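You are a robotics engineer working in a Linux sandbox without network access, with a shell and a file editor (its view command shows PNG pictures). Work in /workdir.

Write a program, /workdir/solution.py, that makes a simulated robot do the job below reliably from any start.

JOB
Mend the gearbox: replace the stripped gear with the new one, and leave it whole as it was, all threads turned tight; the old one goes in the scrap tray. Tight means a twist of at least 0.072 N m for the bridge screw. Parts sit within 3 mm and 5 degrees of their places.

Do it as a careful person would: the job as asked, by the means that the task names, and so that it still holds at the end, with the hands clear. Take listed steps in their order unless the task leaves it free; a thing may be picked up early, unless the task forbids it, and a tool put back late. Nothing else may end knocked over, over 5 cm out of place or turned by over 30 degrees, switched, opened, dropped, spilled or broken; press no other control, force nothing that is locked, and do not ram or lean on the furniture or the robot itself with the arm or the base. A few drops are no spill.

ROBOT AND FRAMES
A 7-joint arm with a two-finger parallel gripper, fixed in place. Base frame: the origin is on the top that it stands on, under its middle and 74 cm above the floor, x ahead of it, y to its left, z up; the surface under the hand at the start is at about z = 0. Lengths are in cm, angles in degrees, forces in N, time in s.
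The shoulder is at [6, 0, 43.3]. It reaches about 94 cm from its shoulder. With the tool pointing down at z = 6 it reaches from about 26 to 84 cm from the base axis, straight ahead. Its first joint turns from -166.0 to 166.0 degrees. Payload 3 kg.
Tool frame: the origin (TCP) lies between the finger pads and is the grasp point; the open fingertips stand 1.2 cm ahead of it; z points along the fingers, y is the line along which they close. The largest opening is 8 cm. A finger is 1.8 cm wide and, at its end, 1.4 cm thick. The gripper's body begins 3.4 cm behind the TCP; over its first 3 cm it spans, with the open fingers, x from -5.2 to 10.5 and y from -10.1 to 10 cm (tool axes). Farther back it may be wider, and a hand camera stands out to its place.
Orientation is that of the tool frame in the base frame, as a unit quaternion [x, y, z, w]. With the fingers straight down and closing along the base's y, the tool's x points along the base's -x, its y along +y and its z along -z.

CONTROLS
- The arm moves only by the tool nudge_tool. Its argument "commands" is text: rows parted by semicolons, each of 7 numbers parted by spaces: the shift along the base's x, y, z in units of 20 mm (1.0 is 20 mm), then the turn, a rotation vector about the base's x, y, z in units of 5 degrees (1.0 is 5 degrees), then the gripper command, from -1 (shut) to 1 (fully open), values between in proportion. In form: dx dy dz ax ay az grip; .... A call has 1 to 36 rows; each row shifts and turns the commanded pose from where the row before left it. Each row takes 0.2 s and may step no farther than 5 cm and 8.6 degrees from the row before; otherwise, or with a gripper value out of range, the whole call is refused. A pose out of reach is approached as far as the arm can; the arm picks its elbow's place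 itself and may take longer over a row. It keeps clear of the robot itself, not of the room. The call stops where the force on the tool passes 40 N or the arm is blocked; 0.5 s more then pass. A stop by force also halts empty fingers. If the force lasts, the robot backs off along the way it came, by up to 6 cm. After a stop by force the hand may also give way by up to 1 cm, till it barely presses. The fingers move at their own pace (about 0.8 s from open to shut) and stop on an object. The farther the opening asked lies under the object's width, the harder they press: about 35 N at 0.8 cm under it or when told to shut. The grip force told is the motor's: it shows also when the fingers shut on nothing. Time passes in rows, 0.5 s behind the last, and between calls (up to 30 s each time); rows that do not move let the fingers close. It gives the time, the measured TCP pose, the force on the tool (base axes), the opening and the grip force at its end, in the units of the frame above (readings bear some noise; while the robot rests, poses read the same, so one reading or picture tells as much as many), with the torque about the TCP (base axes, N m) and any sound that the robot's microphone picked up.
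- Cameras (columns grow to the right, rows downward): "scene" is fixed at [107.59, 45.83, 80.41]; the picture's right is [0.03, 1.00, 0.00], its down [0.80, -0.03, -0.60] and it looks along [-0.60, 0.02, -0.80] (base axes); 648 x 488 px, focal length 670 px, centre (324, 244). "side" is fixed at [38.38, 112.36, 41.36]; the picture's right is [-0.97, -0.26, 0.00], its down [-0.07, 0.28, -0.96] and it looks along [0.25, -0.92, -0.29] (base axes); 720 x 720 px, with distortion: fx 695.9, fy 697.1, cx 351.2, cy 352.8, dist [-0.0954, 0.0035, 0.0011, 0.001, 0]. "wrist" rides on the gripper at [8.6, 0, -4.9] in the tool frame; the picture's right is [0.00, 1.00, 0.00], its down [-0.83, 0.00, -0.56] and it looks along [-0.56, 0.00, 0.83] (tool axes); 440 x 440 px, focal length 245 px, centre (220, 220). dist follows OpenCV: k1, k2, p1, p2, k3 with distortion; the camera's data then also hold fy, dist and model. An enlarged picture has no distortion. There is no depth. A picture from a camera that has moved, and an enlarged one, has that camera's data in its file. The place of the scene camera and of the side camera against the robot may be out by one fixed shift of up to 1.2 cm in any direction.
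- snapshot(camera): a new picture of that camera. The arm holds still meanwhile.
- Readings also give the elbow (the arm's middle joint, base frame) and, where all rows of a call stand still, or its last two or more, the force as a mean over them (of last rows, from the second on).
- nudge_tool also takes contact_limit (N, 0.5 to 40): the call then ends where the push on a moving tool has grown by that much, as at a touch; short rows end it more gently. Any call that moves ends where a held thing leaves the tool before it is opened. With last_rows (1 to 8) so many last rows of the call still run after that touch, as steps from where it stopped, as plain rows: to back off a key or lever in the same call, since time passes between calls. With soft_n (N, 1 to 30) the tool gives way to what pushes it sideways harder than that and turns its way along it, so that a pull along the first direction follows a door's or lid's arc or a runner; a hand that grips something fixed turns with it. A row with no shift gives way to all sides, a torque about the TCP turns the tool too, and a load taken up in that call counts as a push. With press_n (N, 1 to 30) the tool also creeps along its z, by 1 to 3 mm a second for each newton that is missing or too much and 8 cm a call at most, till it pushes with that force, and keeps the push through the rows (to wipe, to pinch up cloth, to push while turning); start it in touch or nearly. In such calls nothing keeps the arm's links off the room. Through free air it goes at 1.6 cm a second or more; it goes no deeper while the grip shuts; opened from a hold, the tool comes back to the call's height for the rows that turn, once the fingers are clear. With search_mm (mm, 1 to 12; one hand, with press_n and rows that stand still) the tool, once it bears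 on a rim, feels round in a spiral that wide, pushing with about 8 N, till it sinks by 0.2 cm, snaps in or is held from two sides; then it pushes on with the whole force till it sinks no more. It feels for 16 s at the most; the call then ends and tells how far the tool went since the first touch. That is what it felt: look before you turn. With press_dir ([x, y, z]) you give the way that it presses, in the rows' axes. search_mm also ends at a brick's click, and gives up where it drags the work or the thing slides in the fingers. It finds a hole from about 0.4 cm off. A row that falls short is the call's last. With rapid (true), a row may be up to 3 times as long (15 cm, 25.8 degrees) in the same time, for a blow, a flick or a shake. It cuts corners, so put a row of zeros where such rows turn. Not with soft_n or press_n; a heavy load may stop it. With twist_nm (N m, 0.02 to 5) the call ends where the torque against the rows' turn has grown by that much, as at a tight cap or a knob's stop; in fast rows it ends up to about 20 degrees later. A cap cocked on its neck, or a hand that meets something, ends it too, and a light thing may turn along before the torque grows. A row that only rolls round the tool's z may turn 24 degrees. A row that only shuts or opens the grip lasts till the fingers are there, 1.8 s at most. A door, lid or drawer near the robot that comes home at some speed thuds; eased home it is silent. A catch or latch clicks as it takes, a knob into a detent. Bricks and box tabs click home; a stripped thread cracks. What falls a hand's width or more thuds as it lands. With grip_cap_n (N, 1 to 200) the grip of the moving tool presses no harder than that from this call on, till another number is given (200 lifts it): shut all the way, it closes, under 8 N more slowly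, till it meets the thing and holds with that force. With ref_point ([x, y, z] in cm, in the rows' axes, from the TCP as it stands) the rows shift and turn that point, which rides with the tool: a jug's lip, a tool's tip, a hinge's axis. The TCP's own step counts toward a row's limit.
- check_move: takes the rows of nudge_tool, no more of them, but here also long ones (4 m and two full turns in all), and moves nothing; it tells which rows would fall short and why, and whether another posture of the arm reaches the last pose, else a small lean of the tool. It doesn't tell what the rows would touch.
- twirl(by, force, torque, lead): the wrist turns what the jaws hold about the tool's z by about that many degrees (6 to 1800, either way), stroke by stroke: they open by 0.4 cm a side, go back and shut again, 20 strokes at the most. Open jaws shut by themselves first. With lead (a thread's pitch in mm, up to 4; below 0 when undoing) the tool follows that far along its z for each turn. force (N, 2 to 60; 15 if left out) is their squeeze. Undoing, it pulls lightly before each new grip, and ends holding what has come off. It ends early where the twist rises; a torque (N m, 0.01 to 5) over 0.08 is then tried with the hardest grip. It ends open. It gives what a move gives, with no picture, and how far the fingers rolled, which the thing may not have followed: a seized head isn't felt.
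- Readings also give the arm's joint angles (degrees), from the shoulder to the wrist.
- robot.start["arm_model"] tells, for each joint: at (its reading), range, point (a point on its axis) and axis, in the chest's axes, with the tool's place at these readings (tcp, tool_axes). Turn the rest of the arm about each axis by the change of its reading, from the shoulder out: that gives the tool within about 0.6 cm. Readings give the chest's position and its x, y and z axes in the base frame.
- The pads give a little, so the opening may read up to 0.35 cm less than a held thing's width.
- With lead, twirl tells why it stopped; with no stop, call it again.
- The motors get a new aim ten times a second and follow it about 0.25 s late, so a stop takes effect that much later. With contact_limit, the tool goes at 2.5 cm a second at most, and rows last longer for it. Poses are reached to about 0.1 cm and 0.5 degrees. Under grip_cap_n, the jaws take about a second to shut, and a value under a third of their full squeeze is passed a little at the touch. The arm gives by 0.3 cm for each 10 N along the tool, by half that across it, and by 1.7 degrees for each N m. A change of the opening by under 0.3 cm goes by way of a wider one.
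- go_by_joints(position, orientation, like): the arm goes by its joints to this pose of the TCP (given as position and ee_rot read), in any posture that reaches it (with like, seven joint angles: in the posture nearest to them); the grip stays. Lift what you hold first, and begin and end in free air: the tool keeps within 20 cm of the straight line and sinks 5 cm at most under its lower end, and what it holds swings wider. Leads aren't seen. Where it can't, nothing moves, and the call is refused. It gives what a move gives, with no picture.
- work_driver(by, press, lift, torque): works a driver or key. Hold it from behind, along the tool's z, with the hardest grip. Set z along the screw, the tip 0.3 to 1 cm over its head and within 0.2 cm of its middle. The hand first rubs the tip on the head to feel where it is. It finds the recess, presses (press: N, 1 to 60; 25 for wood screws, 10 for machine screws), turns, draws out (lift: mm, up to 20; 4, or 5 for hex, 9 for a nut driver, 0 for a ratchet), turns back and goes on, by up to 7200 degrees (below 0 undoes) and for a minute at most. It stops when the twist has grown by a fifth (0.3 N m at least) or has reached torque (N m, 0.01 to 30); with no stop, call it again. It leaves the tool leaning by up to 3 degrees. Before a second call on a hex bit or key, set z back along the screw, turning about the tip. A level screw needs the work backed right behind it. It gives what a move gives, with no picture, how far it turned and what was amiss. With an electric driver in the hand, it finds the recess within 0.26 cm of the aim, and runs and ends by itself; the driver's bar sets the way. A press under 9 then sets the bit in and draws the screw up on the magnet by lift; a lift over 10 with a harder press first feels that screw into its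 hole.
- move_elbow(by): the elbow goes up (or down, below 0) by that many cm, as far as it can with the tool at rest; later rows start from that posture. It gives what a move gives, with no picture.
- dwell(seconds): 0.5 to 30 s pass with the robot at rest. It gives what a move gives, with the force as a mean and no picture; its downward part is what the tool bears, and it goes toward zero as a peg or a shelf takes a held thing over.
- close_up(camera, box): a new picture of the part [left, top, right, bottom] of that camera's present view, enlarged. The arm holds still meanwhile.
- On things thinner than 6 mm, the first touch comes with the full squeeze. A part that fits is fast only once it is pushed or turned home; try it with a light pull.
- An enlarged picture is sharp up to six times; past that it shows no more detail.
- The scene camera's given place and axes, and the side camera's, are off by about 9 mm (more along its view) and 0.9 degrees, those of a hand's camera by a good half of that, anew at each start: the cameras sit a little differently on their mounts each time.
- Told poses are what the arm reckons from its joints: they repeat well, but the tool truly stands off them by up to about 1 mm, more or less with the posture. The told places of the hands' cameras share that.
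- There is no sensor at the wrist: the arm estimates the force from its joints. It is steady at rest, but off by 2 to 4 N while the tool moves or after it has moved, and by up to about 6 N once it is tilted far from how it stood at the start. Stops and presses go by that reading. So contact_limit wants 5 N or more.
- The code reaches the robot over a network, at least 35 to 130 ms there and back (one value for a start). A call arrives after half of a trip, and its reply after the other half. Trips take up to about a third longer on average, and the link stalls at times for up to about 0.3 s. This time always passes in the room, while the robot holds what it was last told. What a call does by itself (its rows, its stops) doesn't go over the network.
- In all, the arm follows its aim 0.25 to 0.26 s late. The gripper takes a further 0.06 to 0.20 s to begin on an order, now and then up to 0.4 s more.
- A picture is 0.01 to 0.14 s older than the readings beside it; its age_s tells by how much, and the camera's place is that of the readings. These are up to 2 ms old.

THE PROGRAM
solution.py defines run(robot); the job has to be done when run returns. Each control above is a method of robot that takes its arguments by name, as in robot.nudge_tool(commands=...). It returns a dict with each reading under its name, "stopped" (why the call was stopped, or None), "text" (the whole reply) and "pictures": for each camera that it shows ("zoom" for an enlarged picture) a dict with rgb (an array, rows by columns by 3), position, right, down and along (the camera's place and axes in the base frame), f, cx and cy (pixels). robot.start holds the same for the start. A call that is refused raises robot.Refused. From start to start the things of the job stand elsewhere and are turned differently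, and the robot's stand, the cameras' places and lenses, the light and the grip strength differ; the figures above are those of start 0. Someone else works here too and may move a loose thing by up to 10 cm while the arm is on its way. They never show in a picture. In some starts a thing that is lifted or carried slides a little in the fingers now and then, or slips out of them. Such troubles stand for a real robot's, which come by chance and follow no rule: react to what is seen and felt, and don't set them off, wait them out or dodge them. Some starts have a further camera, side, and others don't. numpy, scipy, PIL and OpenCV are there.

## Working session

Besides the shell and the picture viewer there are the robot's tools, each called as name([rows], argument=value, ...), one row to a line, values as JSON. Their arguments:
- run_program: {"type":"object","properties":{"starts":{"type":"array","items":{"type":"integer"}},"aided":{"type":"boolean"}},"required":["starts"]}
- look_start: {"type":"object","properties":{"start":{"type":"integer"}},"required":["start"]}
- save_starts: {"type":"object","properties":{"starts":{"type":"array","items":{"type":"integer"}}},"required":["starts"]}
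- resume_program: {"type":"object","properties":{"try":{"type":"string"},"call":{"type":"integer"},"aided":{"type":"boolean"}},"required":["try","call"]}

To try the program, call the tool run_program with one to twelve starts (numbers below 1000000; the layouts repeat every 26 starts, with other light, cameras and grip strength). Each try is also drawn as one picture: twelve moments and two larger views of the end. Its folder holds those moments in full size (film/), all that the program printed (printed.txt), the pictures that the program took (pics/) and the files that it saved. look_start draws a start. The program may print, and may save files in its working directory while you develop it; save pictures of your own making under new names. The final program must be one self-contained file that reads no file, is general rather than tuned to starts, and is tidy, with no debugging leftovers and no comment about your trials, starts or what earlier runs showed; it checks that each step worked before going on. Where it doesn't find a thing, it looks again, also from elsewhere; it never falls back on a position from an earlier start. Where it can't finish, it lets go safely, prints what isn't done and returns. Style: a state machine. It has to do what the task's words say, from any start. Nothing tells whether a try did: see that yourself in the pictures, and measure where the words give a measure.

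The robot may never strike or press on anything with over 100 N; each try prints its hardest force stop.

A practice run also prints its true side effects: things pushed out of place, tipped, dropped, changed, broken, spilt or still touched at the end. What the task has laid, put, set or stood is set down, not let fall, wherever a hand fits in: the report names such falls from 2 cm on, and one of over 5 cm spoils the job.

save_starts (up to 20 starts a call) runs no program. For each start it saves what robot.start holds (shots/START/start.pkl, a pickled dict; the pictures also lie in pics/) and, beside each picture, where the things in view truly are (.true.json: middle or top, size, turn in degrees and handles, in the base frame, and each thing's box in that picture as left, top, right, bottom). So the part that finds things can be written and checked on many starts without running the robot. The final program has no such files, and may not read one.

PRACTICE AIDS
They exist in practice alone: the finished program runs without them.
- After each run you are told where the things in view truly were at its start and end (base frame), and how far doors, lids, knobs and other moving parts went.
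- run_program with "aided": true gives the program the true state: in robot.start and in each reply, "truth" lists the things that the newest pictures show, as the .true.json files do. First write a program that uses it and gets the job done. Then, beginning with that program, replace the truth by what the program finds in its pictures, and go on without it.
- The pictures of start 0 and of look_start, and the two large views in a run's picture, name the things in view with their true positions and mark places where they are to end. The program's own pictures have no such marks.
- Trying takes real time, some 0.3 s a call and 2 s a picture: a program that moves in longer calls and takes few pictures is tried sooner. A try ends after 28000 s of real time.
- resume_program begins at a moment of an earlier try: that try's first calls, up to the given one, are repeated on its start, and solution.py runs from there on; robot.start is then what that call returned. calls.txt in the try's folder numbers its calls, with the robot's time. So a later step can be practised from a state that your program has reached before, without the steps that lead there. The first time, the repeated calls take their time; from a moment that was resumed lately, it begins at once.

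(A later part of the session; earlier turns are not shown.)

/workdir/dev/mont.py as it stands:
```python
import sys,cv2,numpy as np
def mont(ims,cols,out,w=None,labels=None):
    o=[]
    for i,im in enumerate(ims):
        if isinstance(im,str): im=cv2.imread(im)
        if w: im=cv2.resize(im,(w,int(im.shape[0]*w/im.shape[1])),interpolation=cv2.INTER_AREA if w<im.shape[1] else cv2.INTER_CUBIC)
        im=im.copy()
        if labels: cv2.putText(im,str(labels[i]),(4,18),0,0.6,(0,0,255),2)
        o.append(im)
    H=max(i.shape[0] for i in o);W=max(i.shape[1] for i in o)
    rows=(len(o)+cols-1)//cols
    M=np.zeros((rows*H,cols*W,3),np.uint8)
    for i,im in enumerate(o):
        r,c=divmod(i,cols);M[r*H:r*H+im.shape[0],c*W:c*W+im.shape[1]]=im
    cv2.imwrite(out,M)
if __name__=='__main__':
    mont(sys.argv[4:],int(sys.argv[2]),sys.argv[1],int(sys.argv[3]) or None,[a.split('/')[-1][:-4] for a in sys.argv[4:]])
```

View /workdir/dev/m1.png

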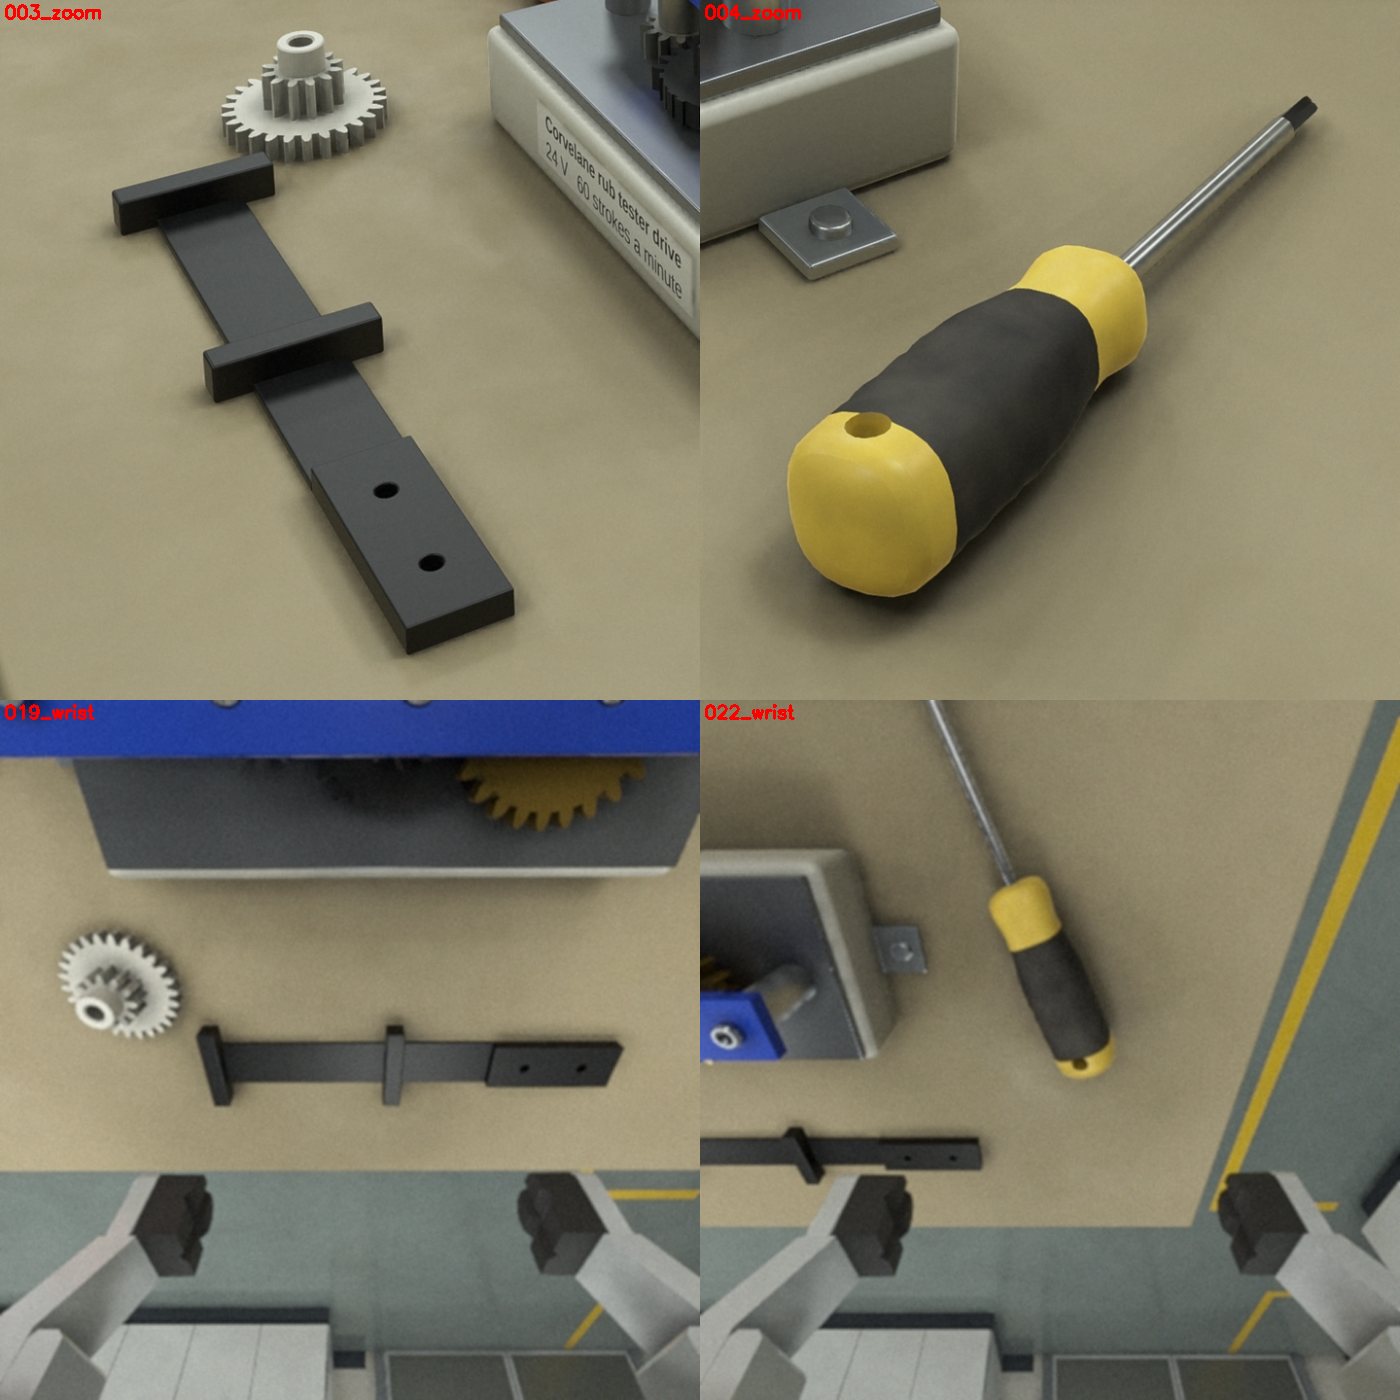

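```bash
cd /workdir; cat > dev/base2.py <<'E'
import numpy as np, cv2, time, pickle, os
from scipy.spatial.transform import Rotation as Rot
UP=np.array([0,0,1.0])
def unit(deg):
    a=np.radians(deg); return np.array([np.cos(a),np.sin(a),0.0])
def down(yaw):
    x=unit(yaw); return np.column_stack([x,np.cross(-UP,x),-UP])
def G(w): return float(np.clip(w/4-1,-1,1))
class Arm:
    def __init__(s,robot):
        s.r=robot; s.g=G(robot.start['opening']); s.adopt(robot.start)
    def note(s,rep):
        s.last=rep; s.at=np.array(rep['position'],float); s.Rm=Rot.from_quat(rep['ee_rot']).as_matrix()
    def adopt(s,rep):
        s.note(rep); s.p=s.at.copy(); s.R=s.Rm.copy()
    def go(s,p=None,R=None,w=None,step=3.0,turn=7.0,hold=0,**kw):
        p=s.p if p is None else np.array(p,float); R=s.R if R is None else R
        if w is not None: s.g=G(w)
        d=p-s.p; rv=np.degrees(Rot.from_matrix(R@s.R.T).as_rotvec())
        n=int(max(1,np.ceil(np.linalg.norm(d)/step),np.ceil(np.linalg.norm(rv)/turn)))
        rows=[' '.join('%.5f'%v for v in [*(d/n/2),*(rv/n/5),s.g])]*n+['0 0 0 0 0 0 %.4f'%s.g]*hold
        for i in range(0,len(rows),36):
            rep=s.r.nudge_tool(commands='; '.join(rows[i:i+36]),**kw); s.note(rep)
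            if rep['stopped'] or 'out of reach' in rep['text']:
                print('   STOP',rep['stopped'] or 'reach'); s.adopt(rep); return rep
        s.p=p.copy(); s.R=R
        return rep
    def to(s,p,R=None,w=None,tol=0.03,**kw):
        p=np.array(p,float); rep=s.go(p,R,w,**kw)
        for k in range(3):
            e=p-s.at
            if np.linalg.norm(e)<tol or rep['stopped']: break
            rep=s.go(s.p+e)
        return rep
    def by(s,d,**kw): return s.go(s.p+np.array(d,float),**kw)
    def twirl(s,**kw):
        rep=s.r.twirl(**kw); s.adopt(rep); s.g=G(rep['opening']) if rep['grip_force']<2 else -1; return rep
def brief(rep,tag=''):
    t=rep['text'].split('\n')
    skip=('chest','elbow','joint angles','joints allow','ee_rot')
    print(tag,'|',' | '.join(x for x in t if not x.startswith(skip)))
PARTS=('bridge screw','bridge plate','brass gear','stripped gear','steel pinion','new gear')
def tr(rep,names=PARTS):
    for t in rep.get('truth') or []:
        if t['name'] in names: print('     T',t['name'],t['centre'],t['yaw'],t['tilt'],t['foot_top_z'])
def thing(rep,name):
    return [t for t in rep['truth'] if t['name']==name]
def zoom(a,box=(140,245,300,405),cam='wrist',names=PARTS):
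    rep=a.r.close_up(camera=cam,box=list(box)); tr(rep,names); return rep
E
cat dev/base2.py > solution.py; cat >> solution.py <<'E'
def run(robot):
    a=Arm(robot)
    B=np.array([57.28,47.38,0]); u=unit(135)
    a.go([*a.p[:2],36]); a.go([*B[:2],30],down(225))
    for sgn in (-1,1):
        S=B+sgn*7.9*u
        a.to(S+UP*11.5,down(225),w=1.8)
        rep=a.go(S+UP*9.0,step=0.15,contact_limit=6); brief(rep,'touch')
        z0=a.at[2]
        a.to([*S[:2],z0+0.05])
        for k in range(4):
            rep=a.twirl(by=-1800,force=30,lead=-0.8); brief(rep,'twirl')
            if rep['stopped']: break
        zoom(a)
        rep=a.by([0,0,-1.0],step=0.1,contact_limit=5); brief(rep,'lower')
        zoom(a)
        rep=a.go(w=2.0,hold=2); brief(rep,'open')
        a.by([0,0,3]); zoom(a)
E
```

```text
(no output)
```

run_program(starts=[0], aided=true)

```text
start 0: the program ran to its end; ended at 384 s after 38 calls; force stops 0; side effects: none; picture: runs/021_start0/film.png
truly, at the start (base frame, cm): steel pinion middle [60.0, 44.7, 5.8], turned 135.0 degrees; new gear middle [73.4, 45.5, 1.6], turned 70.0 degrees; brass gear middle [54.6, 50.1, 6.3], turned 135.0 degrees; bridge plate middle [57.3, 47.4, 7.7], turned 135.0 degrees; bridge screw middle [62.9, 41.8, 7.6], turned 135.0 degrees; bridge screw middle [51.7, 53.0, 7.6], turned 135.0 degrees; stripped gear middle [57.1, 47.2, 5.8], turned 135.0 degrees; scrap top [63.3, 29.6, 0.4], turned 76.0 degrees; leaflet middle [36.4, 15.6, 13.3], turned 150.0 degrees; scrap tray middle [63.3, 29.6, 1.4], turned 76.0 degrees; label roll middle [63.6, -14.1, 13.5], turned 135.0 degrees
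truly, at the end (base frame, cm): steel pinion middle [60.0, 44.7, 5.8], turned 135.0 degrees; new gear middle [73.4, 45.5, 1.6], turned 70.0 degrees; brass gear middle [54.6, 50.1, 6.3], turned 135.0 degrees; bridge plate middle [57.3, 47.4, 7.7], turned 135.0 degrees; bridge screw middle [62.9, 41.8, 8.1], turned 137.0 degrees; bridge screw middle [51.7, 53.0, 8.1], turned -69.0 degrees; stripped gear middle [57.1, 47.2, 5.8], turned 135.0 degrees; scrap top [63.3, 29.6, 0.4], turned 76.0 degrees; cross screwdriver middle [43.1, 57.0, 1.5], turned -112.0 degrees; scrap tray middle [63.3, 29.6, 1.4], turned 76.0 degrees; leaflet middle [36.4, 15.6, 13.3], turned 150.0 degrees
.2 | position: [51.68, 52.93, 9.54] | wrist_force: [0.2, -0.5, -0.3] | mean force: [0.41, -0.47, -0.25] | moment: [0.05, 0.0, -0.03] | opening: 1.44 | grip_force: 0.0 | fingers rolled: -890.0 | strokes: 6
twirl | time: 337.8 | position: [51.67, 52.98, 9.81] | wrist_force: [0.1, -0.1, 0.7] | mean force: [0.11, -0.14, 0.84] | moment: [-0.02, -0.02, -0.06] | opening: 1.44 | grip_force: 0.0 | fingers rolled: -890.0 | strokes: 6
twirl | time: 380.2 | position: [51.65, 52.93, 10.42] | wrist_force: [-0.3, 0.0, -0.3] | moment: [-0.15, -0.13, -0.11] | opening: 0.74 | grip_force: 28.2 | fingers rolled: -540.0 | strokes: 4 | stopped: it has come off its thread and is still held
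     T steel pinion [60.0, 44.7, 5.8] 135.0 0 [4.2, 7.3]
     T new gear [73.4, 45.5, 1.6] 70.0 0 [0.0, 3.1]
     T brass gear [54.6, 50.1, 6.3] 135.0 0 [5.3, 7.3]
     T bridge plate [57.3, 47.4, 7.7] 135.0 0 [7.4, 8.0]
     T bridge screw [62.9, 41.8, 8.1] 137.0 0 [7.3, 8.9]
     T bridge screw [51.6, 53.0, 8.7] -69.0 3 [7.9, 9.5]
     T stripped gear [57.1, 47.2, 5.8] 135.0 0 [4.2, 7.3]
   STOP stopped in row 7: the force on the tool changed by as much as was asked; the commanded pose now lies on the row's line, as far along as the tool got
lower | time: 382.3 | position: [51.69, 52.92, 9.83] | wrist_force: [-0.2, -0.5, 0.9] | moment: [-0.07, -0.12, -0.09] | opening: 0.74 | grip_force: 28.5 | stopped in row 7: the force on the tool changed by as much as was asked; the commanded pose now lies on the row's line, as far along as the tool got
     T steel pinion [60.0, 44.7, 5.8] 135.0 0 [4.2, 7.3]
     T new gear [73.4, 45.5, 1.6] 70.0 0 [0.0, 3.1]
     T brass gear [54.6, 50.1, 6.3] 135.0 0 [5.3, 7.3]
     T bridge plate [57.3, 47.4, 7.7] 135.0 0 [7.4, 8.0]
     T bridge screw [62.9, 41.8, 8.1] 137.0 0 [7.3, 8.9]
     T bridge screw [51.7, 53.0, 8.1] -69.0 0 [7.3, 8.9]
     T stripped gear [57.1, 47.2, 5.8] 135.0 0 [4.2, 7.3]
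open | time: 383.7 | position: [51.69, 52.92, 9.83] | wrist_force: [-0.3, -0.2, 0.6] | mean force: [-0.33, -0.29, 0.64] | moment: [-0.07, -0.1, -0.1] | opening: 2.04 | grip_force: 0.1
     T steel pinion [60.0, 44.7, 5.8] 135.0 0 [4.2, 7.3]
     T new gear [73.4, 45.5, 1.6] 70.0 0 [0.0, 3.1]
     T brass gear [54.6, 50.1, 6.3] 135.0 0 [5.3, 7.3]
     T bridge plate [57.3, 47.4, 7.7] 135.0 0 [7.4, 8.0]
     T bridge screw [62.9, 41.8, 8.1] 137.0 0 [7.3, 8.9]
     T bridge screw [51.7, 53.0, 8.1] -69.0 0 [7.3, 8.9]
     T stripped gear [57.1, 47.2, 5.8] 135.0 0 [4.2, 7.3]
```

```bash
cd /workdir; grep -v "  T " runs/021_start0/printed.txt | cut -c1-330; tail -5 runs/021_start0/calls.txt; P=runs/021_start0/pics; python3 dev/mont.py dev/m1.png 3 440 $P/*zoom.png
```

```text
touch | time: 12.3 | position: [62.89, 41.79, 9.23] | wrist_force: [-2.0, -1.0, 3.9] | moment: [-0.1, 0.15, -0.05] | opening: 1.82 | grip_force: 0.1
twirl | time: 78.1 | position: [62.87, 41.88, 9.43] | wrist_force: [-0.2, -0.7, -0.5] | mean force: [-0.39, -0.53, -0.62] | moment: [0.02, -0.02, 0.0] | opening: 1.5 | grip_force: 0.1 | fingers rolled: -930.0 | strokes: 6
twirl | time: 148.4 | position: [62.85, 41.77, 9.63] | wrist_force: [0.0, -0.4, -0.6] | mean force: [0.02, -0.6, -0.65] | moment: [0.05, -0.1, -0.11] | opening: 1.5 | grip_force: 0.0 | fingers rolled: -900.0 | strokes: 6
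twirl | time: 178.4 | position: [62.86, 41.77, 10.21] | wrist_force: [0.6, -0.7, -0.8] | moment: [-0.01, 0.03, -0.11] | opening: 0.77 | grip_force: 28.7 | fingers rolled: -350.0 | strokes: 3 | stopped: it has come off its thread and is still held
   STOP stopped in row 9: the force on the tool changed by as much as was asked; the commanded pose now lies on the row's line, as far along as the tool got
lower | time: 180.7 | position: [62.85, 41.79, 9.72] | wrist_force: [0.3, -0.8, 0.3] | moment: [0.0, -0.03, -0.08] | opening: 0.79 | grip_force: 29.2 | stopped in row 9: the force on the tool changed by as much as was asked; the commanded pose now lies on the row's line, as far along as the tool got
open | time: 182.1 | position: [62.86, 41.79, 9.71] | wrist_force: [0.4, -0.3, 0.0] | mean force: [0.41, -0.46, 0.0] | moment: [-0.04, -0.03, -0.09] | opening: 1.99 | grip_force: 0.1
   STOP reach
   STOP stopped in row 17: the force on the tool changed by as much as was asked; the commanded pose now lies on the row's line, as far along as the tool got
touch | time: 192.3 | position: [51.68, 52.95, 9.25] | wrist_force: [-0.7, -0.5, 0.8] | moment: [0.02, -0.04, -0.07] | opening: 1.78 | grip_force: 0.0 | stopped in row 17: the force on the tool changed by as much as was asked; the commanded pose now lies on the row's line, as far along as the tool got
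twirl | time: 266.2 | position: [51.68, 52.93, 9.54] | wrist_force: [0.2, -0.5, -0.3] | mean force: [0.41, -0.47, -0.25] | moment: [0.05, 0.0, -0.03] | opening: 1.44 | grip_force: 0.0 | fingers rolled: -890.0 | strokes: 6
twirl | time: 337.8 | position: [51.67, 52.98, 9.81] | wrist_force: [0.1, -0.1, 0.7] | mean force: [0.11, -0.14, 0.84] | moment: [-0.02, -0.02, -0.06] | opening: 1.44 | grip_force: 0.0 | fingers rolled: -890.0 | strokes: 6
twirl | time: 380.2 | position: [51.65, 52.93, 10.42] | wrist_force: [-0.3, 0.0, -0.3] | moment: [-0.15, -0.13, -0.11] | opening: 0.74 | grip_force: 28.2 | fingers rolled: -540.0 | strokes: 4 | stopped: it has come off its thread and is still held
   STOP stopped in row 7: the force on the tool changed by as much as was asked; the commanded pose now lies on the row's line, as far along as the tool got
lower | time: 382.3 | position: [51.69, 52.92, 9.83] | wrist_force: [-0.2, -0.5, 0.9] | moment: [-0.07, -0.12, -0.09] | opening: 0.74 | grip_force: 28.5 | stopped in row 7: the force on the tool changed by as much as was asked; the commanded pose now lies on the row's line, as far along as the tool got
open | time: 383.7 | position: [51.69, 52.92, 9.83] | wrist_force: [-0.3, -0.2, 0.6] | mean force: [-0.33, -0.29, 0.64] | moment: [-0.07, -0.1, -0.1] | opening: 2.04 | grip_force: 0.1
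34 382.3 s nudge_tool
35 382.3 s close_up
36 383.7 s nudge_tool
37 384.4 s nudge_tool
38 384.5 s close_up
```

View /workdir/dev/m1.png

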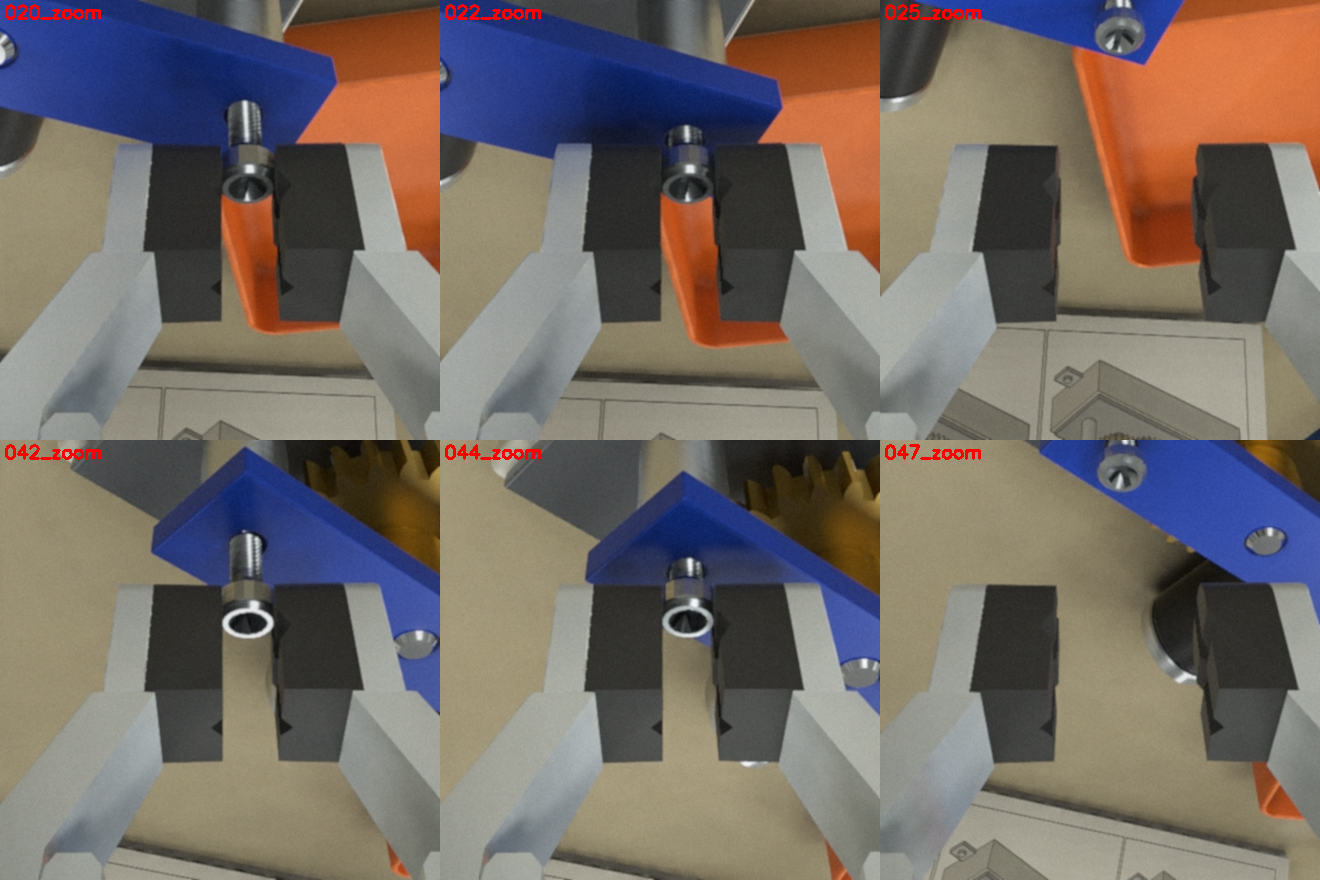

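```bash
cd /workdir; cat >> dev/base2.py <<'E'
def heading(R): return np.degrees(np.arctan2(R[1,0],R[0,0]))
def roll_to(a,h):
    """turn about tool z to heading h by the way joint 7 allows"""
    j7=a.last['joint angles'][6]
    d=(h-heading(a.R)+180)%360-180
    best=min((d,d-360,d+360),key=lambda x:abs(j7-x))
    n=int(np.ceil(abs(best)/20)) or 1
    rows=['0 0 0 0 0 %.5f %.4f'%(best/n/5,a.g)]*n
    rep=a.r.nudge_tool(commands='; '.join(rows)); a.note(rep); a.R=Rot.from_euler('z',best,degrees=True).as_matrix()@a.R
    print('roll',round(best),'j7',j7,'->',rep['joint angles'][6])
E
cat dev/base2.py > solution.py; cat >> solution.py <<'E'
def run(robot):
    a=Arm(robot)
    B=np.array([57.28,47.38,0]); u=unit(135); v=unit(45)
    print(robot.start['text'])
    a.by([0,0,3]); roll_to(a,135)
    a.to(B+UP*12,down(135),w=4.0); zoom(a,(0,0,440,440),names=())
    a.to(B+UP*8.72)
    rep=a.go(w=0,hold=5); brief(rep,'grip')
    zoom(a,(110,200,330,420))
    rep=a.by([0,0,1.5],step=0.25); brief(rep,'lift'); zoom(a,(0,0,440,440))
    rep=a.by([0,0,2],step=0.5); brief(rep,'lift'); zoom(a,(180,260,420,500),'side')
    P=B-v*17+u*4
    a.go(P+UP*12,step=2); a.go(P+UP*2.5,step=2); zoom(a,(0,0,440,440))
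    rep=a.go(P+UP*0.8,step=0.15,contact_limit=6); brief(rep,'down'); zoom(a,(0,0,440,440))
    rep=a.go(w=4,hold=3); a.by([0,0,10]); zoom(a,(0,0,440,440))
    a.to(B+UP*16); zoom(a,(0,0,440,440))
    a.to(B+UP*20+u*-8.6); zoom(a,(0,0,440,440))
    zoom(a,(180,260,420,500),'side')
E
```

```text
(no output)
```

resume_program(try="runs/021_start0", call=38, aided=true)

```text
start 0: the program ran to its end; ended at 417 s after 34 calls; force stops 0; side effects: none; picture: runs/022_start0/film.png
truly, at the start (base frame, cm): steel pinion middle [60.0, 44.7, 5.8], turned 135.0 degrees; new gear middle [73.4, 45.5, 1.6], turned 70.0 degrees; brass gear middle [54.6, 50.1, 6.3], turned 135.0 degrees; bridge plate middle [57.3, 47.4, 7.7], turned 135.0 degrees; bridge screw middle [62.9, 41.8, 7.6], turned 135.0 degrees; bridge screw middle [51.7, 53.0, 7.6], turned 135.0 degrees; stripped gear middle [57.1, 47.2, 5.8], turned 135.0 degrees; scrap top [63.3, 29.6, 0.4], turned 76.0 degrees; leaflet middle [36.4, 15.6, 13.3], turned 150.0 degrees; scrap tray middle [63.3, 29.6, 1.4], turned 76.0 degrees; label roll middle [63.6, -14.1, 13.5], turned 135.0 degrees
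truly, at the end (base frame, cm): steel pinion middle [60.0, 44.7, 5.8], turned 135.0 degrees; new gear middle [73.4, 45.5, 1.6], turned 70.0 degrees; brass gear middle [54.6, 50.1, 6.3], turned 135.0 degrees; bridge plate middle [42.4, 38.2, 0.3], turned 135.0 degrees; bridge screw middle [48.1, 32.6, 0.8], turned 137.0 degrees; bridge screw middle [36.9, 43.7, 0.8], turned -69.0 degrees; stripped gear middle [57.1, 47.2, 5.8], turned 135.0 degrees; scrap top [63.3, 29.6, 0.4], turned 76.0 degrees; scrap tray middle [63.3, 29.6, 1.4], turned 76.0 degrees; cross screwdriver middle [43.1, 57.0, 1.5], turned -112.0 degrees; leaflet middle [36.4, 15.6, 13.3], turned 150.0 degrees
 -69.0 4 [0.1, 1.7]
     T stripped gear [57.1, 47.2, 5.8] 135.0 0 [4.2, 7.3]
   STOP stopped in row 12: the force on the tool changed by as much as was asked; the commanded pose now lies on the row's line, as far along as the tool got
down | time: 407.9 | position: [42.4, 38.24, 1.34] | wrist_force: [-0.2, 0.0, 0.5] | moment: [0.08, 0.1, -0.07] | opening: 2.35 | grip_force: 34.9 | stopped in row 12: the force on the tool changed by as much as was asked; the commanded pose now lies on the row's line, as far along as the tool got
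     T steel pinion [60.0, 44.7, 5.8] 135.0 0 [4.2, 7.3]
     T new gear [73.4, 45.5, 1.6] 70.0 0 [0.0, 3.1]
     T brass gear [54.6, 50.1, 6.3] 135.0 0 [5.3, 7.3]
     T bridge plate [42.4, 38.2, 0.3] 135.0 0 [0.0, 0.6]
     T bridge screw [48.1, 32.6, 0.8] 137.0 0 [0.0, 1.5]
     T bridge screw [36.9, 43.7, 0.8] -69.0 0 [0.0, 1.5]
     T stripped gear [57.1, 47.2, 5.8] 135.0 0 [4.2, 7.3]
     T steel pinion [60.0, 44.7, 5.8] 135.0 0 [4.2, 7.3]
     T new gear [73.4, 45.5, 1.6] 70.0 0 [0.0, 3.1]
     T brass gear [54.6, 50.1, 6.3] 135.0 0 [5.3, 7.3]
     T bridge plate [42.4, 38.2, 0.3] 135.0 0 [0.0, 0.6]
     T bridge screw [48.1, 32.6, 0.8] 137.0 0 [0.0, 1.5]
     T bridge screw [36.9, 43.7, 0.8] -69.0 0 [0.0, 1.5]
     T stripped gear [57.1, 47.2, 5.8] 135.0 0 [4.2, 7.3]
     T steel pinion [60.0, 44.7, 5.8] 135.0 0 [4.2, 7.3]
     T new gear [73.4, 45.5, 1.6] 70.0 0 [0.0, 3.1]
     T brass gear [54.6, 50.1, 6.3] 135.0 0 [5.3, 7.3]
     T bridge plate [42.4, 38.2, 0.3] 135.0 0 [0.0, 0.6]
     T bridge screw [48.1, 32.6, 0.8] 137.0 0 [0.0, 1.5]
     T bridge screw [36.9, 43.7, 0.8] -69.0 0 [0.0, 1.5]
     T stripped gear [57.1, 47.2, 5.8] 135.0 0 [4.2, 7.3]
     T steel pinion [60.0, 44.7, 5.8] 135.0 0 [4.2, 7.3]
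     T new gear [73.4, 45.5, 1.6] 70.0 0 [0.0, 3.1]
     T brass gear [54.6, 50.1, 6.3] 135.0 0 [5.3, 7.3]
     T bridge plate [42.4, 38.2, 0.3] 135.0 0 [0.0, 0.6]
     T bridge screw [48.1, 32.6, 0.8] 137.0 0 [0.0, 1.5]
     T bridge screw [36.9, 43.7, 0.8] -69.0 0 [0.0, 1.5]
     T stripped gear [57.1, 47.2, 5.8] 135.0 0 [4.2, 7.3]
     T steel pinion [60.0, 44.7, 5.8] 135.0 0 [4.2, 7.3]
     T new gear [73.4, 45.5, 1.6] 70.0 0 [0.0, 3.1]
     T brass gear [54.6, 50.1, 6.3] 135.0 0 [5.3, 7.3]
     T bridge plate [42.4, 38.2, 0.3] 135.0 0 [0.0, 0.6]
     T bridge screw [48.1, 32.6, 0.8] 137.0 0 [0.0, 1.5]
     T bridge screw [36.9, 43.7, 0.8] -69.0 0 [0.0, 1.5]
     T stripped gear [57.1, 47.2, 5.8] 135.0 0 [4.2, 7.3]
```

```bash
cd /workdir; head -60 runs/022_start0/printed.txt | cut -c1-260 | grep -v "pinion\|new gear\|stripped\|brass"; tail -3 runs/022_start0/calls.txt; P=runs/022_start0/pics; ls $P; python3 dev/mont.py dev/m1.png 4 440 $P/*zoom.png
```

```text
2.75 times; it has an f, cx and cy of its own
roll -310 j7 -191.8 -> 88.4
grip | time: 397.8 | position: [57.29, 47.45, 8.74] | wrist_force: [0.0, -0.4, -0.4] | mean force: [0.41, -0.77, -0.39] | moment: [-0.14, -0.09, -0.06] | opening: 2.35 | grip_force: 35.1
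     T bridge plate [57.3, 47.4, 7.7] 135.0 0 [7.4, 8.0]
     T bridge screw [62.9, 41.8, 8.1] 137.0 0 [7.3, 8.9]
     T bridge screw [51.7, 53.0, 8.1] -69.0 0 [7.3, 8.9]
lift | time: 399.6 | position: [57.29, 47.46, 10.2] | wrist_force: [-0.1, 0.3, -1.1] | moment: [-0.05, -0.07, -0.12] | opening: 2.35 | grip_force: 35.2
     T bridge plate [57.3, 47.4, 9.2] 135.0 4 [8.2, 10.1]
     T bridge screw [62.9, 41.8, 9.6] 137.0 4 [8.8, 10.4]
     T bridge screw [51.7, 53.0, 8.6] -69.0 4 [7.7, 9.4]
lift | time: 401.0 | position: [57.32, 47.41, 12.25] | wrist_force: [0.1, 0.0, -0.7] | moment: [0.04, 0.01, -0.05] | opening: 2.35 | grip_force: 34.8
     T bridge plate [57.3, 47.4, 11.2] 135.0 4 [10.3, 12.1]
     T bridge screw [62.9, 41.8, 11.7] 137.0 4 [10.9, 12.5]
     T bridge screw [51.8, 52.9, 10.6] -69.0 4 [9.8, 11.4]
     T bridge plate [42.4, 38.2, 1.5] 135.0 4 [0.6, 2.4]
     T bridge screw [47.9, 32.6, 2.0] 137.0 4 [1.2, 2.8]
     T bridge screw [36.8, 43.8, 0.9] -69.0 4 [0.1, 1.7]
   STOP stopped in row 12: the force on the tool changed by as much as was asked; the commanded pose now lies on the row's line, as far along as the tool got
down | time: 407.9 | position: [42.4, 38.24, 1.34] | wrist_force: [-0.2, 0.0, 0.5] | moment: [0.08, 0.1, -0.07] | opening: 2.35 | grip_force: 34.9 | stopped in row 12: the force on the tool changed by as much as was asked; the commanded pose now lies on the ro
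     T bridge plate [42.4, 38.2, 0.3] 135.0 0 [0.0, 0.6]
     T bridge screw [48.1, 32.6, 0.8] 137.0 0 [0.0, 1.5]
     T bridge screw [36.9, 43.7, 0.8] -69.0 0 [0.0, 1.5]
     T bridge plate [42.4, 38.2, 0.3] 135.0 0 [0.0, 0.6]
     T bridge screw [48.1, 32.6, 0.8] 137.0 0 [0.0, 1.5]
     T bridge screw [36.9, 43.7, 0.8] -69.0 0 [0.0, 1.5]
     T bridge plate [42.4, 38.2, 0.3] 135.0 0 [0.0, 0.6]
     T bridge screw [48.1, 32.6, 0.8] 137.0 0 [0.0, 1.5]
     T bridge screw [36.9, 43.7, 0.8] -69.0 0 [0.0, 1.5]
     T bridge plate [42.4, 38.2, 0.3] 135.0 0 [0.0, 0.6]
70 417.2 s nudge_tool
71 417.3 s close_up
72 417.3 s close_up
048_zoom.json
048_zoom.png
055_zoom.json
055_zoom.png
061_zoom.json
061_zoom.png
063_zoom.json
063_zoom.png
066_zoom.json
066_zoom.png
069_zoom.json
069_zoom.png
071_zoom.json
071_zoom.png
074_zoom.json
074_zoom.png
079_zoom.json
079_zoom.png
082_zoom.json
082_zoom.png
083_zoom.json
083_zoom.png
```

View /workdir/dev/m1.png

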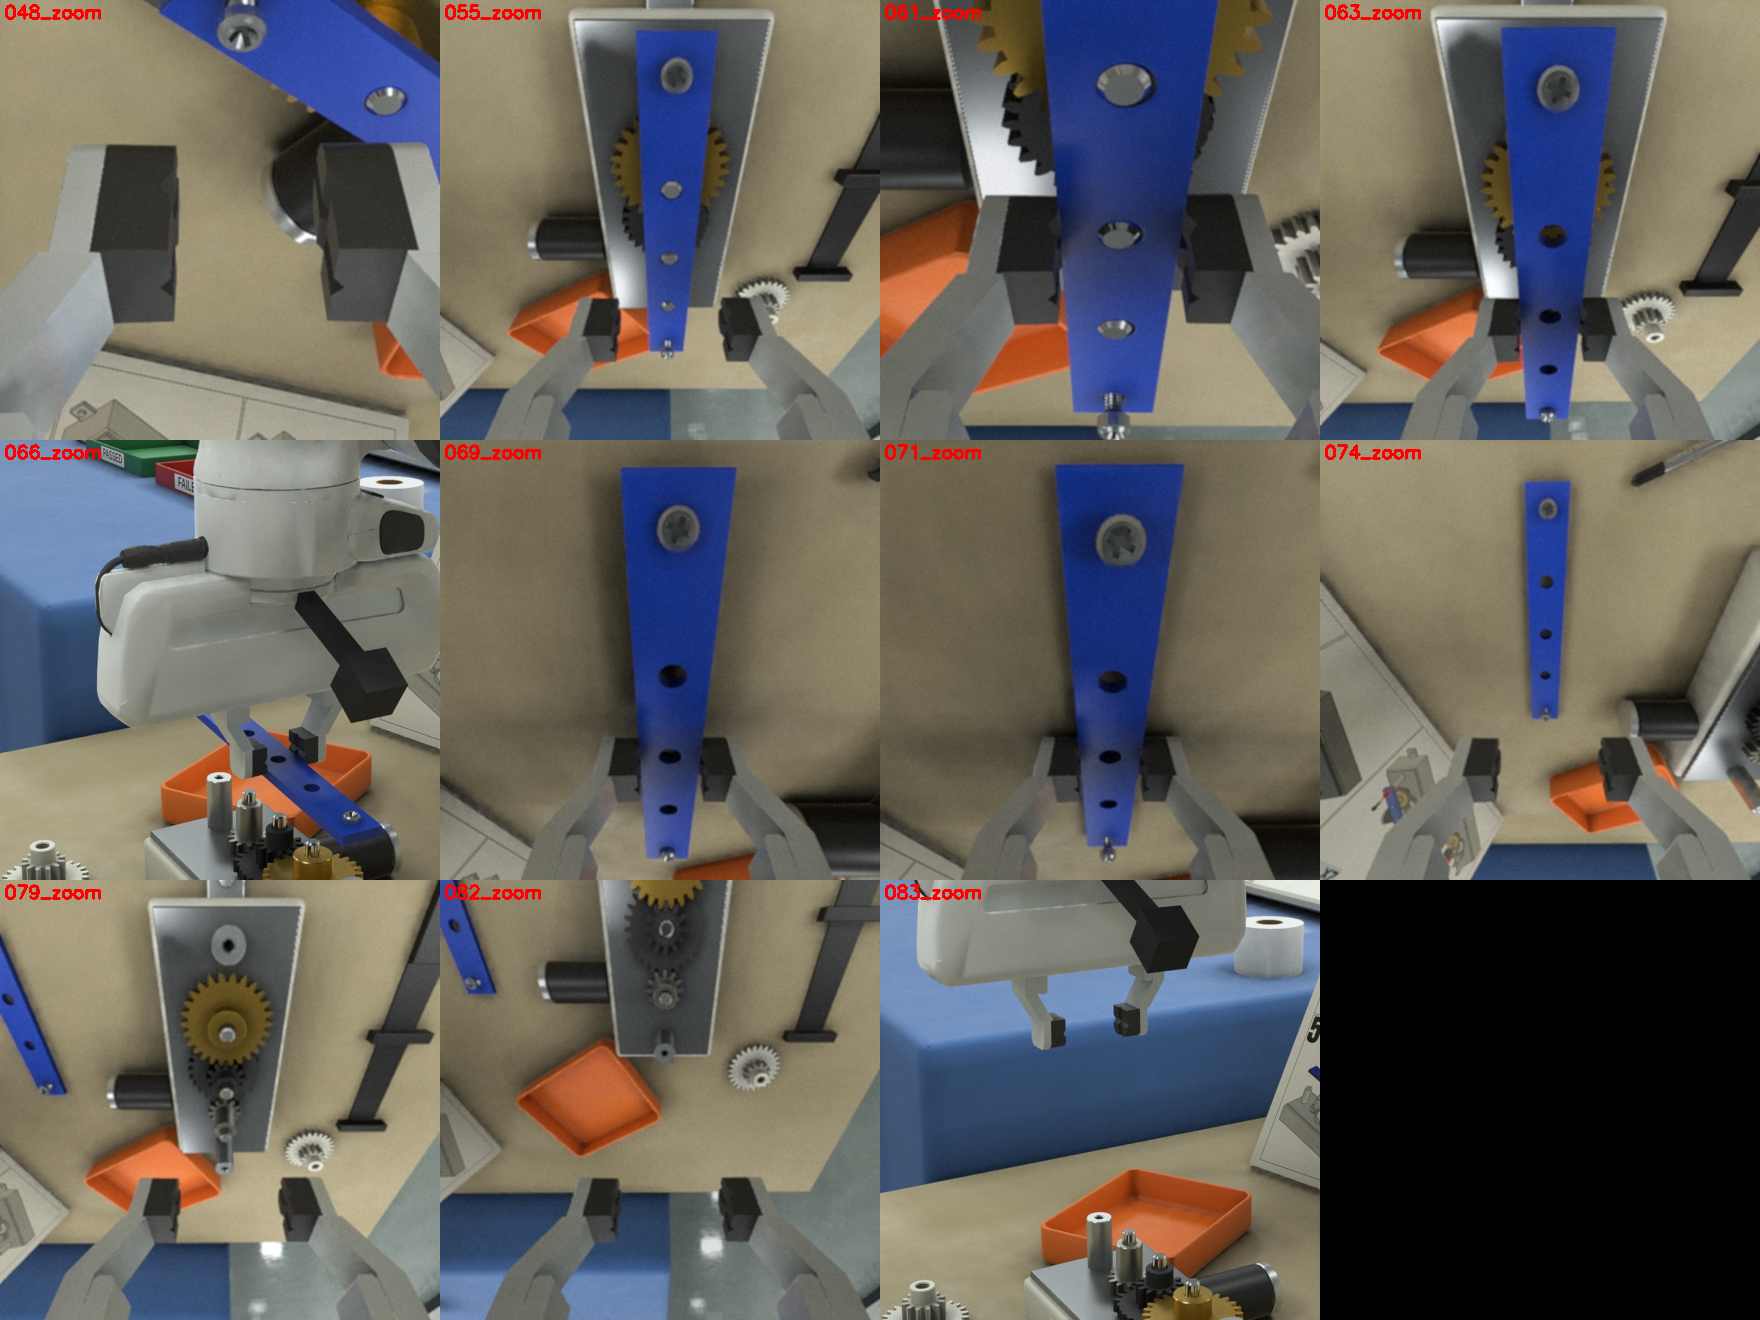

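```bash
cd /workdir; python3 - <<'E'
import pickle
s=pickle.load(open('shots/0/start.pkl','rb'))
for k,v in s.items():
    if k not in('pictures','text'): print(k,v)
E
cat dev/base2.py > solution.py; cat >> solution.py <<'E'
def run(robot):
    a=Arm(robot)
    B=np.array([57.28,47.38,0]); u=unit(135); v=unit(45)
    GE=('brass gear','stripped gear','steel pinion','new gear')
    S=B+3.8*u
    a.to(S+UP*11,down(135),w=4.0)
    a.to(S+UP*7.5)
    rep=a.go(w=0,hold=5); brief(rep,'grip brass'); zoom(a,(110,200,330,420),names=GE)
    rep=a.by([0,0,3.6],step=0.4); brief(rep,'lift'); zoom(a,(110,200,330,420),names=GE)
    P=B-v*10.5+u*6
    a.go(P+UP*11.1,step=2); a.go(P+UP*3,step=2)
    rep=a.go(P+UP*1.6,step=0.15,contact_limit=6); brief(rep,'down')
    rep=a.go(w=4,hold=3); a.by([0,0,10]); zoom(a,(0,0,440,440),names=GE)
    a.to(B+UP*13); zoom(a,(110,110,330,330),names=GE); a.to(B+UP*7.5)
    rep=a.go(w=0,hold=5); brief(rep,'grip old'); zoom(a,(110,200,330,420),names=GE)
    rep=a.by([0,0,4.8],step=0.4); brief(rep,'lift'); zoom(a,(110,200,330,420),names=GE)
    T=np.array([63.3,29.6,0])
    a.go(T+UP*12.3,step=2); a.go(T+UP*4.5,step=2)
    rep=a.go(T+UP*3.0,step=0.15,contact_limit=6); brief(rep,'down')
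    rep=a.go(w=3,hold=3); a.by([0,0,10]); zoom(a,(0,0,440,440),names=GE)
    a.to(B+UP*13); zoom(a,(110,110,330,330),names=GE)
    a.to(B+UP*13-u*8); zoom(a,(0,0,440,440),names=GE)
E
```

```text
stopped None
time 0.0
position [45.02, 18.12, 29.33]
ee_rot [0.0, 1.0, 0.0, 0.0]
wrist_force [0.0, 0.0, 0.0]
moment [0.0, 0.0, 0.0]
opening 8.0
grip_force 0.1
joint angles [22.1, -6.8, 2.8, 149.7, 0.6, 37.1, 24.5]
elbow [10.0, 1.98, 75.7]
chest position [0.01, -0.01, 43.31]
chest axes [[1.0, 0.0, 0.0], [0.0, 1.0, 0.0], [0.0, 0.0, 1.0]]
arm_model {'at': [22.13, -6.81, 2.81, 149.65, 0.59, 37.13, 24.5], 'range': [[-164.0, 164.0], [-99.0, 99.0], [-164.0, 164.0], [6.0, 174.0], [-164.0, 164.0], [-33.0, 179.0], [-209.0, 119.0]], 'point': [[6.0, 0.0, 0.0], [6.0, 0.0, 0.0], [2.53, -1.41, 31.38], [9.96, 2.05, 32.36], [37.01, 14.46, 6.73], [37.01, 14.46, 6.73], [45.02, 18.1, -3.97]], 'axis': [[0.0, 0.0, 1.0], [-0.3768, 0.9263, 0.0], [-0.1098, -0.0446, 0.993], [-0.4214, 0.9068, -0.0058], [0.5495, 0.2503, -0.7971], [-0.414, 0.9103, 0.0004], [0.0001, 0.0005, -1.0]], 'slides': [False, False, False, False, False, False, False], 'tcp': [45.02, 18.11, -13.97], 'tool_axes': [[-1.0, 0.0007, -0.0001], [0.0007, 1.0, 0.0005], [0.0001, 0.0005, -1.0]]}
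```

resume_program(try="runs/022_start0", call=72, aided=true)

```text
start 0: the program ran to its end; ended at 464 s after 47 calls; force stops 1, the hardest at 40 N; side effects: none; picture: runs/023_start0/film.png
truly, at the start (base frame, cm): steel pinion middle [60.0, 44.7, 5.8], turned 135.0 degrees; new gear middle [73.4, 45.5, 1.6], turned 70.0 degrees; brass gear middle [54.6, 50.1, 6.3], turned 135.0 degrees; bridge plate middle [57.3, 47.4, 7.7], turned 135.0 degrees; bridge screw middle [62.9, 41.8, 7.6], turned 135.0 degrees; bridge screw middle [51.7, 53.0, 7.6], turned 135.0 degrees; stripped gear middle [57.1, 47.2, 5.8], turned 135.0 degrees; scrap top [63.3, 29.6, 0.4], turned 76.0 degrees; leaflet middle [36.4, 15.6, 13.3], turned 150.0 degrees; scrap tray middle [63.3, 29.6, 1.4], turned 76.0 degrees; label roll middle [63.6, -14.1, 13.5], turned 135.0 degrees
truly, at the end (base frame, cm): steel pinion middle [60.0, 44.7, 5.8], turned 135.0 degrees; new gear middle [73.4, 45.5, 1.6], turned 70.0 degrees; brass gear middle [45.5, 44.2, 1.0], turned 135.0 degrees; bridge plate middle [42.4, 38.2, 0.3], turned 135.0 degrees; bridge screw middle [48.1, 32.6, 0.8], turned 137.0 degrees; bridge screw middle [36.9, 43.7, 0.8], turned -69.0 degrees; stripped gear middle [63.2, 29.4, 2.0], turned 135.0 degrees; scrap top [63.3, 29.6, 0.4], turned 76.0 degrees; scrap tray middle [63.3, 29.6, 1.4], turned 76.0 degrees; cross screwdriver middle [43.1, 57.0, 1.5], turned -112.0 degrees; leaflet middle [36.4, 15.6, 13.3], turned 150.0 degrees
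.2, 7.3]
     T new gear [73.4, 45.5, 1.6] 70.0 0 [0.0, 3.1]
     T brass gear [45.5, 44.2, 1.0] 135.0 0 [0.0, 2.0]
     T stripped gear [57.1, 47.2, 5.8] 135.0 0 [4.2, 7.3]
   STOP stopped in row 1: the force on the tool passed its limit at 40 N (the readings are from after the stop); the commanded pose is now the measured one
grip old | time: 444.8 | position: [57.31, 47.4, 7.65] | wrist_force: [-0.2, -0.6, 0.9] | mean force: [-0.09, -0.46, -0.11] | moment: [-0.1, 0.12, -0.05] | opening: 1.5 | grip_force: 35.2 | stops so far: 1, the hardest at 40 N | stopped in row 1: the force on the tool passed its limit at 40 N (the readings are from after the stop); the commanded pose is now the measured one
     T steel pinion [60.0, 44.7, 5.8] 135.0 0 [4.2, 7.3]
     T new gear [73.4, 45.5, 1.6] 70.0 0 [0.0, 3.1]
     T brass gear [45.5, 44.2, 1.0] 135.0 0 [0.0, 2.0]
     T stripped gear [57.1, 47.2, 5.8] 135.0 0 [4.2, 7.3]
lift | time: 447.8 | position: [57.31, 47.43, 12.41] | wrist_force: [0.2, 0.3, -1.5] | moment: [-0.11, 0.0, -0.15] | opening: 1.5 | grip_force: 35.6 | stops so far: 1, the hardest at 40 N
     T steel pinion [60.0, 44.7, 5.8] 135.0 0 [4.2, 7.3]
     T new gear [73.4, 45.5, 1.6] 70.0 0 [0.0, 3.1]
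     T brass gear [45.5, 44.2, 1.0] 135.0 0 [0.0, 2.0]
     T stripped gear [57.1, 47.3, 10.5] 135.0 0 [9.0, 12.1]
   STOP stopped in row 6: the force on the tool changed by as much as was asked; the commanded pose now lies on the row's line, as far along as the tool got
down | time: 453.5 | position: [63.32, 29.6, 3.87] | wrist_force: [0.0, -0.9, 0.2] | moment: [0.09, 0.0, -0.01] | opening: 1.5 | grip_force: 35.5 | stops so far: 1, the hardest at 40 N | stopped in row 6: the force on the tool changed by as much as was asked; the commanded pose now lies on the row's line, as far along as the tool got
     T steel pinion [60.0, 44.7, 5.8] 135.0 0 [4.2, 7.3]
     T new gear [73.4, 45.5, 1.6] 70.0 0 [0.0, 3.1]
     T brass gear [45.5, 44.2, 1.0] 135.0 0 [0.0, 2.0]
     T stripped gear [63.2, 29.4, 2.0] 135.0 0 [0.4, 3.5]
     T steel pinion [60.0, 44.7, 5.8] 135.0 0 [4.2, 7.3]
     T new gear [73.4, 45.5, 1.6] 70.0 0 [0.0, 3.1]
     T brass gear [45.5, 44.2, 1.0] 135.0 0 [0.0, 2.0]
     T stripped gear [63.2, 29.4, 2.0] 135.0 0 [0.4, 3.5]
     T steel pinion [60.0, 44.7, 5.8] 135.0 0 [4.2, 7.3]
     T new gear [73.4, 45.5, 1.6] 70.0 0 [0.0, 3.1]
     T brass gear [45.5, 44.2, 1.0] 135.0 0 [0.0, 2.0]
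     T stripped gear [63.2, 29.4, 2.0] 135.0 0 [0.4, 3.5]
```

```bash
cd /workdir; cat runs/023_start0/printed.txt | cut -c1-300 | grep -v "pinion\|new gear" | head -30; tail -3 runs/023_start0/calls.txt; P=runs/023_start0/pics; python3 dev/mont.py dev/m1.png 4 440 $(ls $P/*zoom.png | tail -9)
```

```text
grip brass | time: 426.5 | position: [54.56, 50.09, 7.49] | wrist_force: [-0.4, -0.7, 0.0] | mean force: [-0.27, -0.71, -0.04] | moment: [0.14, -0.03, -0.12] | opening: 2.16 | grip_force: 35.1
     T brass gear [54.6, 50.1, 6.3] 135.0 0 [5.3, 7.3]
     T stripped gear [57.1, 47.2, 5.8] 135.0 0 [4.2, 7.3]
lift | time: 428.9 | position: [54.57, 50.11, 11.12] | wrist_force: [0.8, -0.6, -2.4] | moment: [0.18, -0.03, -0.09] | opening: 2.16 | grip_force: 35.4
     T brass gear [54.6, 50.1, 9.9] 135.0 0 [8.9, 10.9]
     T stripped gear [57.1, 47.2, 5.8] 135.0 0 [4.2, 7.3]
   STOP stopped in row 4: the force on the tool changed by as much as was asked; the commanded pose now lies on the row's line, as far along as the tool got
down | time: 433.5 | position: [45.51, 44.18, 2.74] | wrist_force: [0.1, -1.4, -2.0] | moment: [0.06, -0.04, -0.06] | opening: 2.16 | grip_force: 35.0 | stopped in row 4: the force on the tool changed by as much as was asked; the commanded pose now lies on the row's line, as far along as the tool go
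     T brass gear [45.5, 44.2, 1.0] 135.0 0 [0.0, 2.0]
     T stripped gear [57.1, 47.2, 5.8] 135.0 0 [4.2, 7.3]
     T brass gear [45.5, 44.2, 1.0] 135.0 0 [0.0, 2.0]
     T stripped gear [57.1, 47.2, 5.8] 135.0 0 [4.2, 7.3]
   STOP stopped in row 1: the force on the tool passed its limit at 40 N (the readings are from after the stop); the commanded pose is now the measured one
grip old | time: 444.8 | position: [57.31, 47.4, 7.65] | wrist_force: [-0.2, -0.6, 0.9] | mean force: [-0.09, -0.46, -0.11] | moment: [-0.1, 0.12, -0.05] | opening: 1.5 | grip_force: 35.2 | stops so far: 1, the hardest at 40 N | stopped in row 1: the force on the tool passed its limit at 40 N (the r
     T brass gear [45.5, 44.2, 1.0] 135.0 0 [0.0, 2.0]
     T stripped gear [57.1, 47.2, 5.8] 135.0 0 [4.2, 7.3]
lift | time: 447.8 | position: [57.31, 47.43, 12.41] | wrist_force: [0.2, 0.3, -1.5] | moment: [-0.11, 0.0, -0.15] | opening: 1.5 | grip_force: 35.6 | stops so far: 1, the hardest at 40 N
     T brass gear [45.5, 44.2, 1.0] 135.0 0 [0.0, 2.0]
     T stripped gear [57.1, 47.3, 10.5] 135.0 0 [9.0, 12.1]
   STOP stopped in row 6: the force on the tool changed by as much as was asked; the commanded pose now lies on the row's line, as far along as the tool got
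down | time: 453.5 | position: [63.32, 29.6, 3.87] | wrist_force: [0.0, -0.9, 0.2] | moment: [0.09, 0.0, -0.01] | opening: 1.5 | grip_force: 35.5 | stops so far: 1, the hardest at 40 N | stopped in row 6: the force on the tool changed by as much as was asked; the commanded pose now lies on the row's
     T brass gear [45.5, 44.2, 1.0] 135.0 0 [0.0, 2.0]
     T stripped gear [63.2, 29.4, 2.0] 135.0 0 [0.4, 3.5]
     T brass gear [45.5, 44.2, 1.0] 135.0 0 [0.0, 2.0]
     T stripped gear [63.2, 29.4, 2.0] 135.0 0 [0.4, 3.5]
     T brass gear [45.5, 44.2, 1.0] 135.0 0 [0.0, 2.0]
     T stripped gear [63.2, 29.4, 2.0] 135.0 0 [0.4, 3.5]
117 463.4 s nudge_tool
118 464.1 s nudge_tool
119 464.2 s close_up
```

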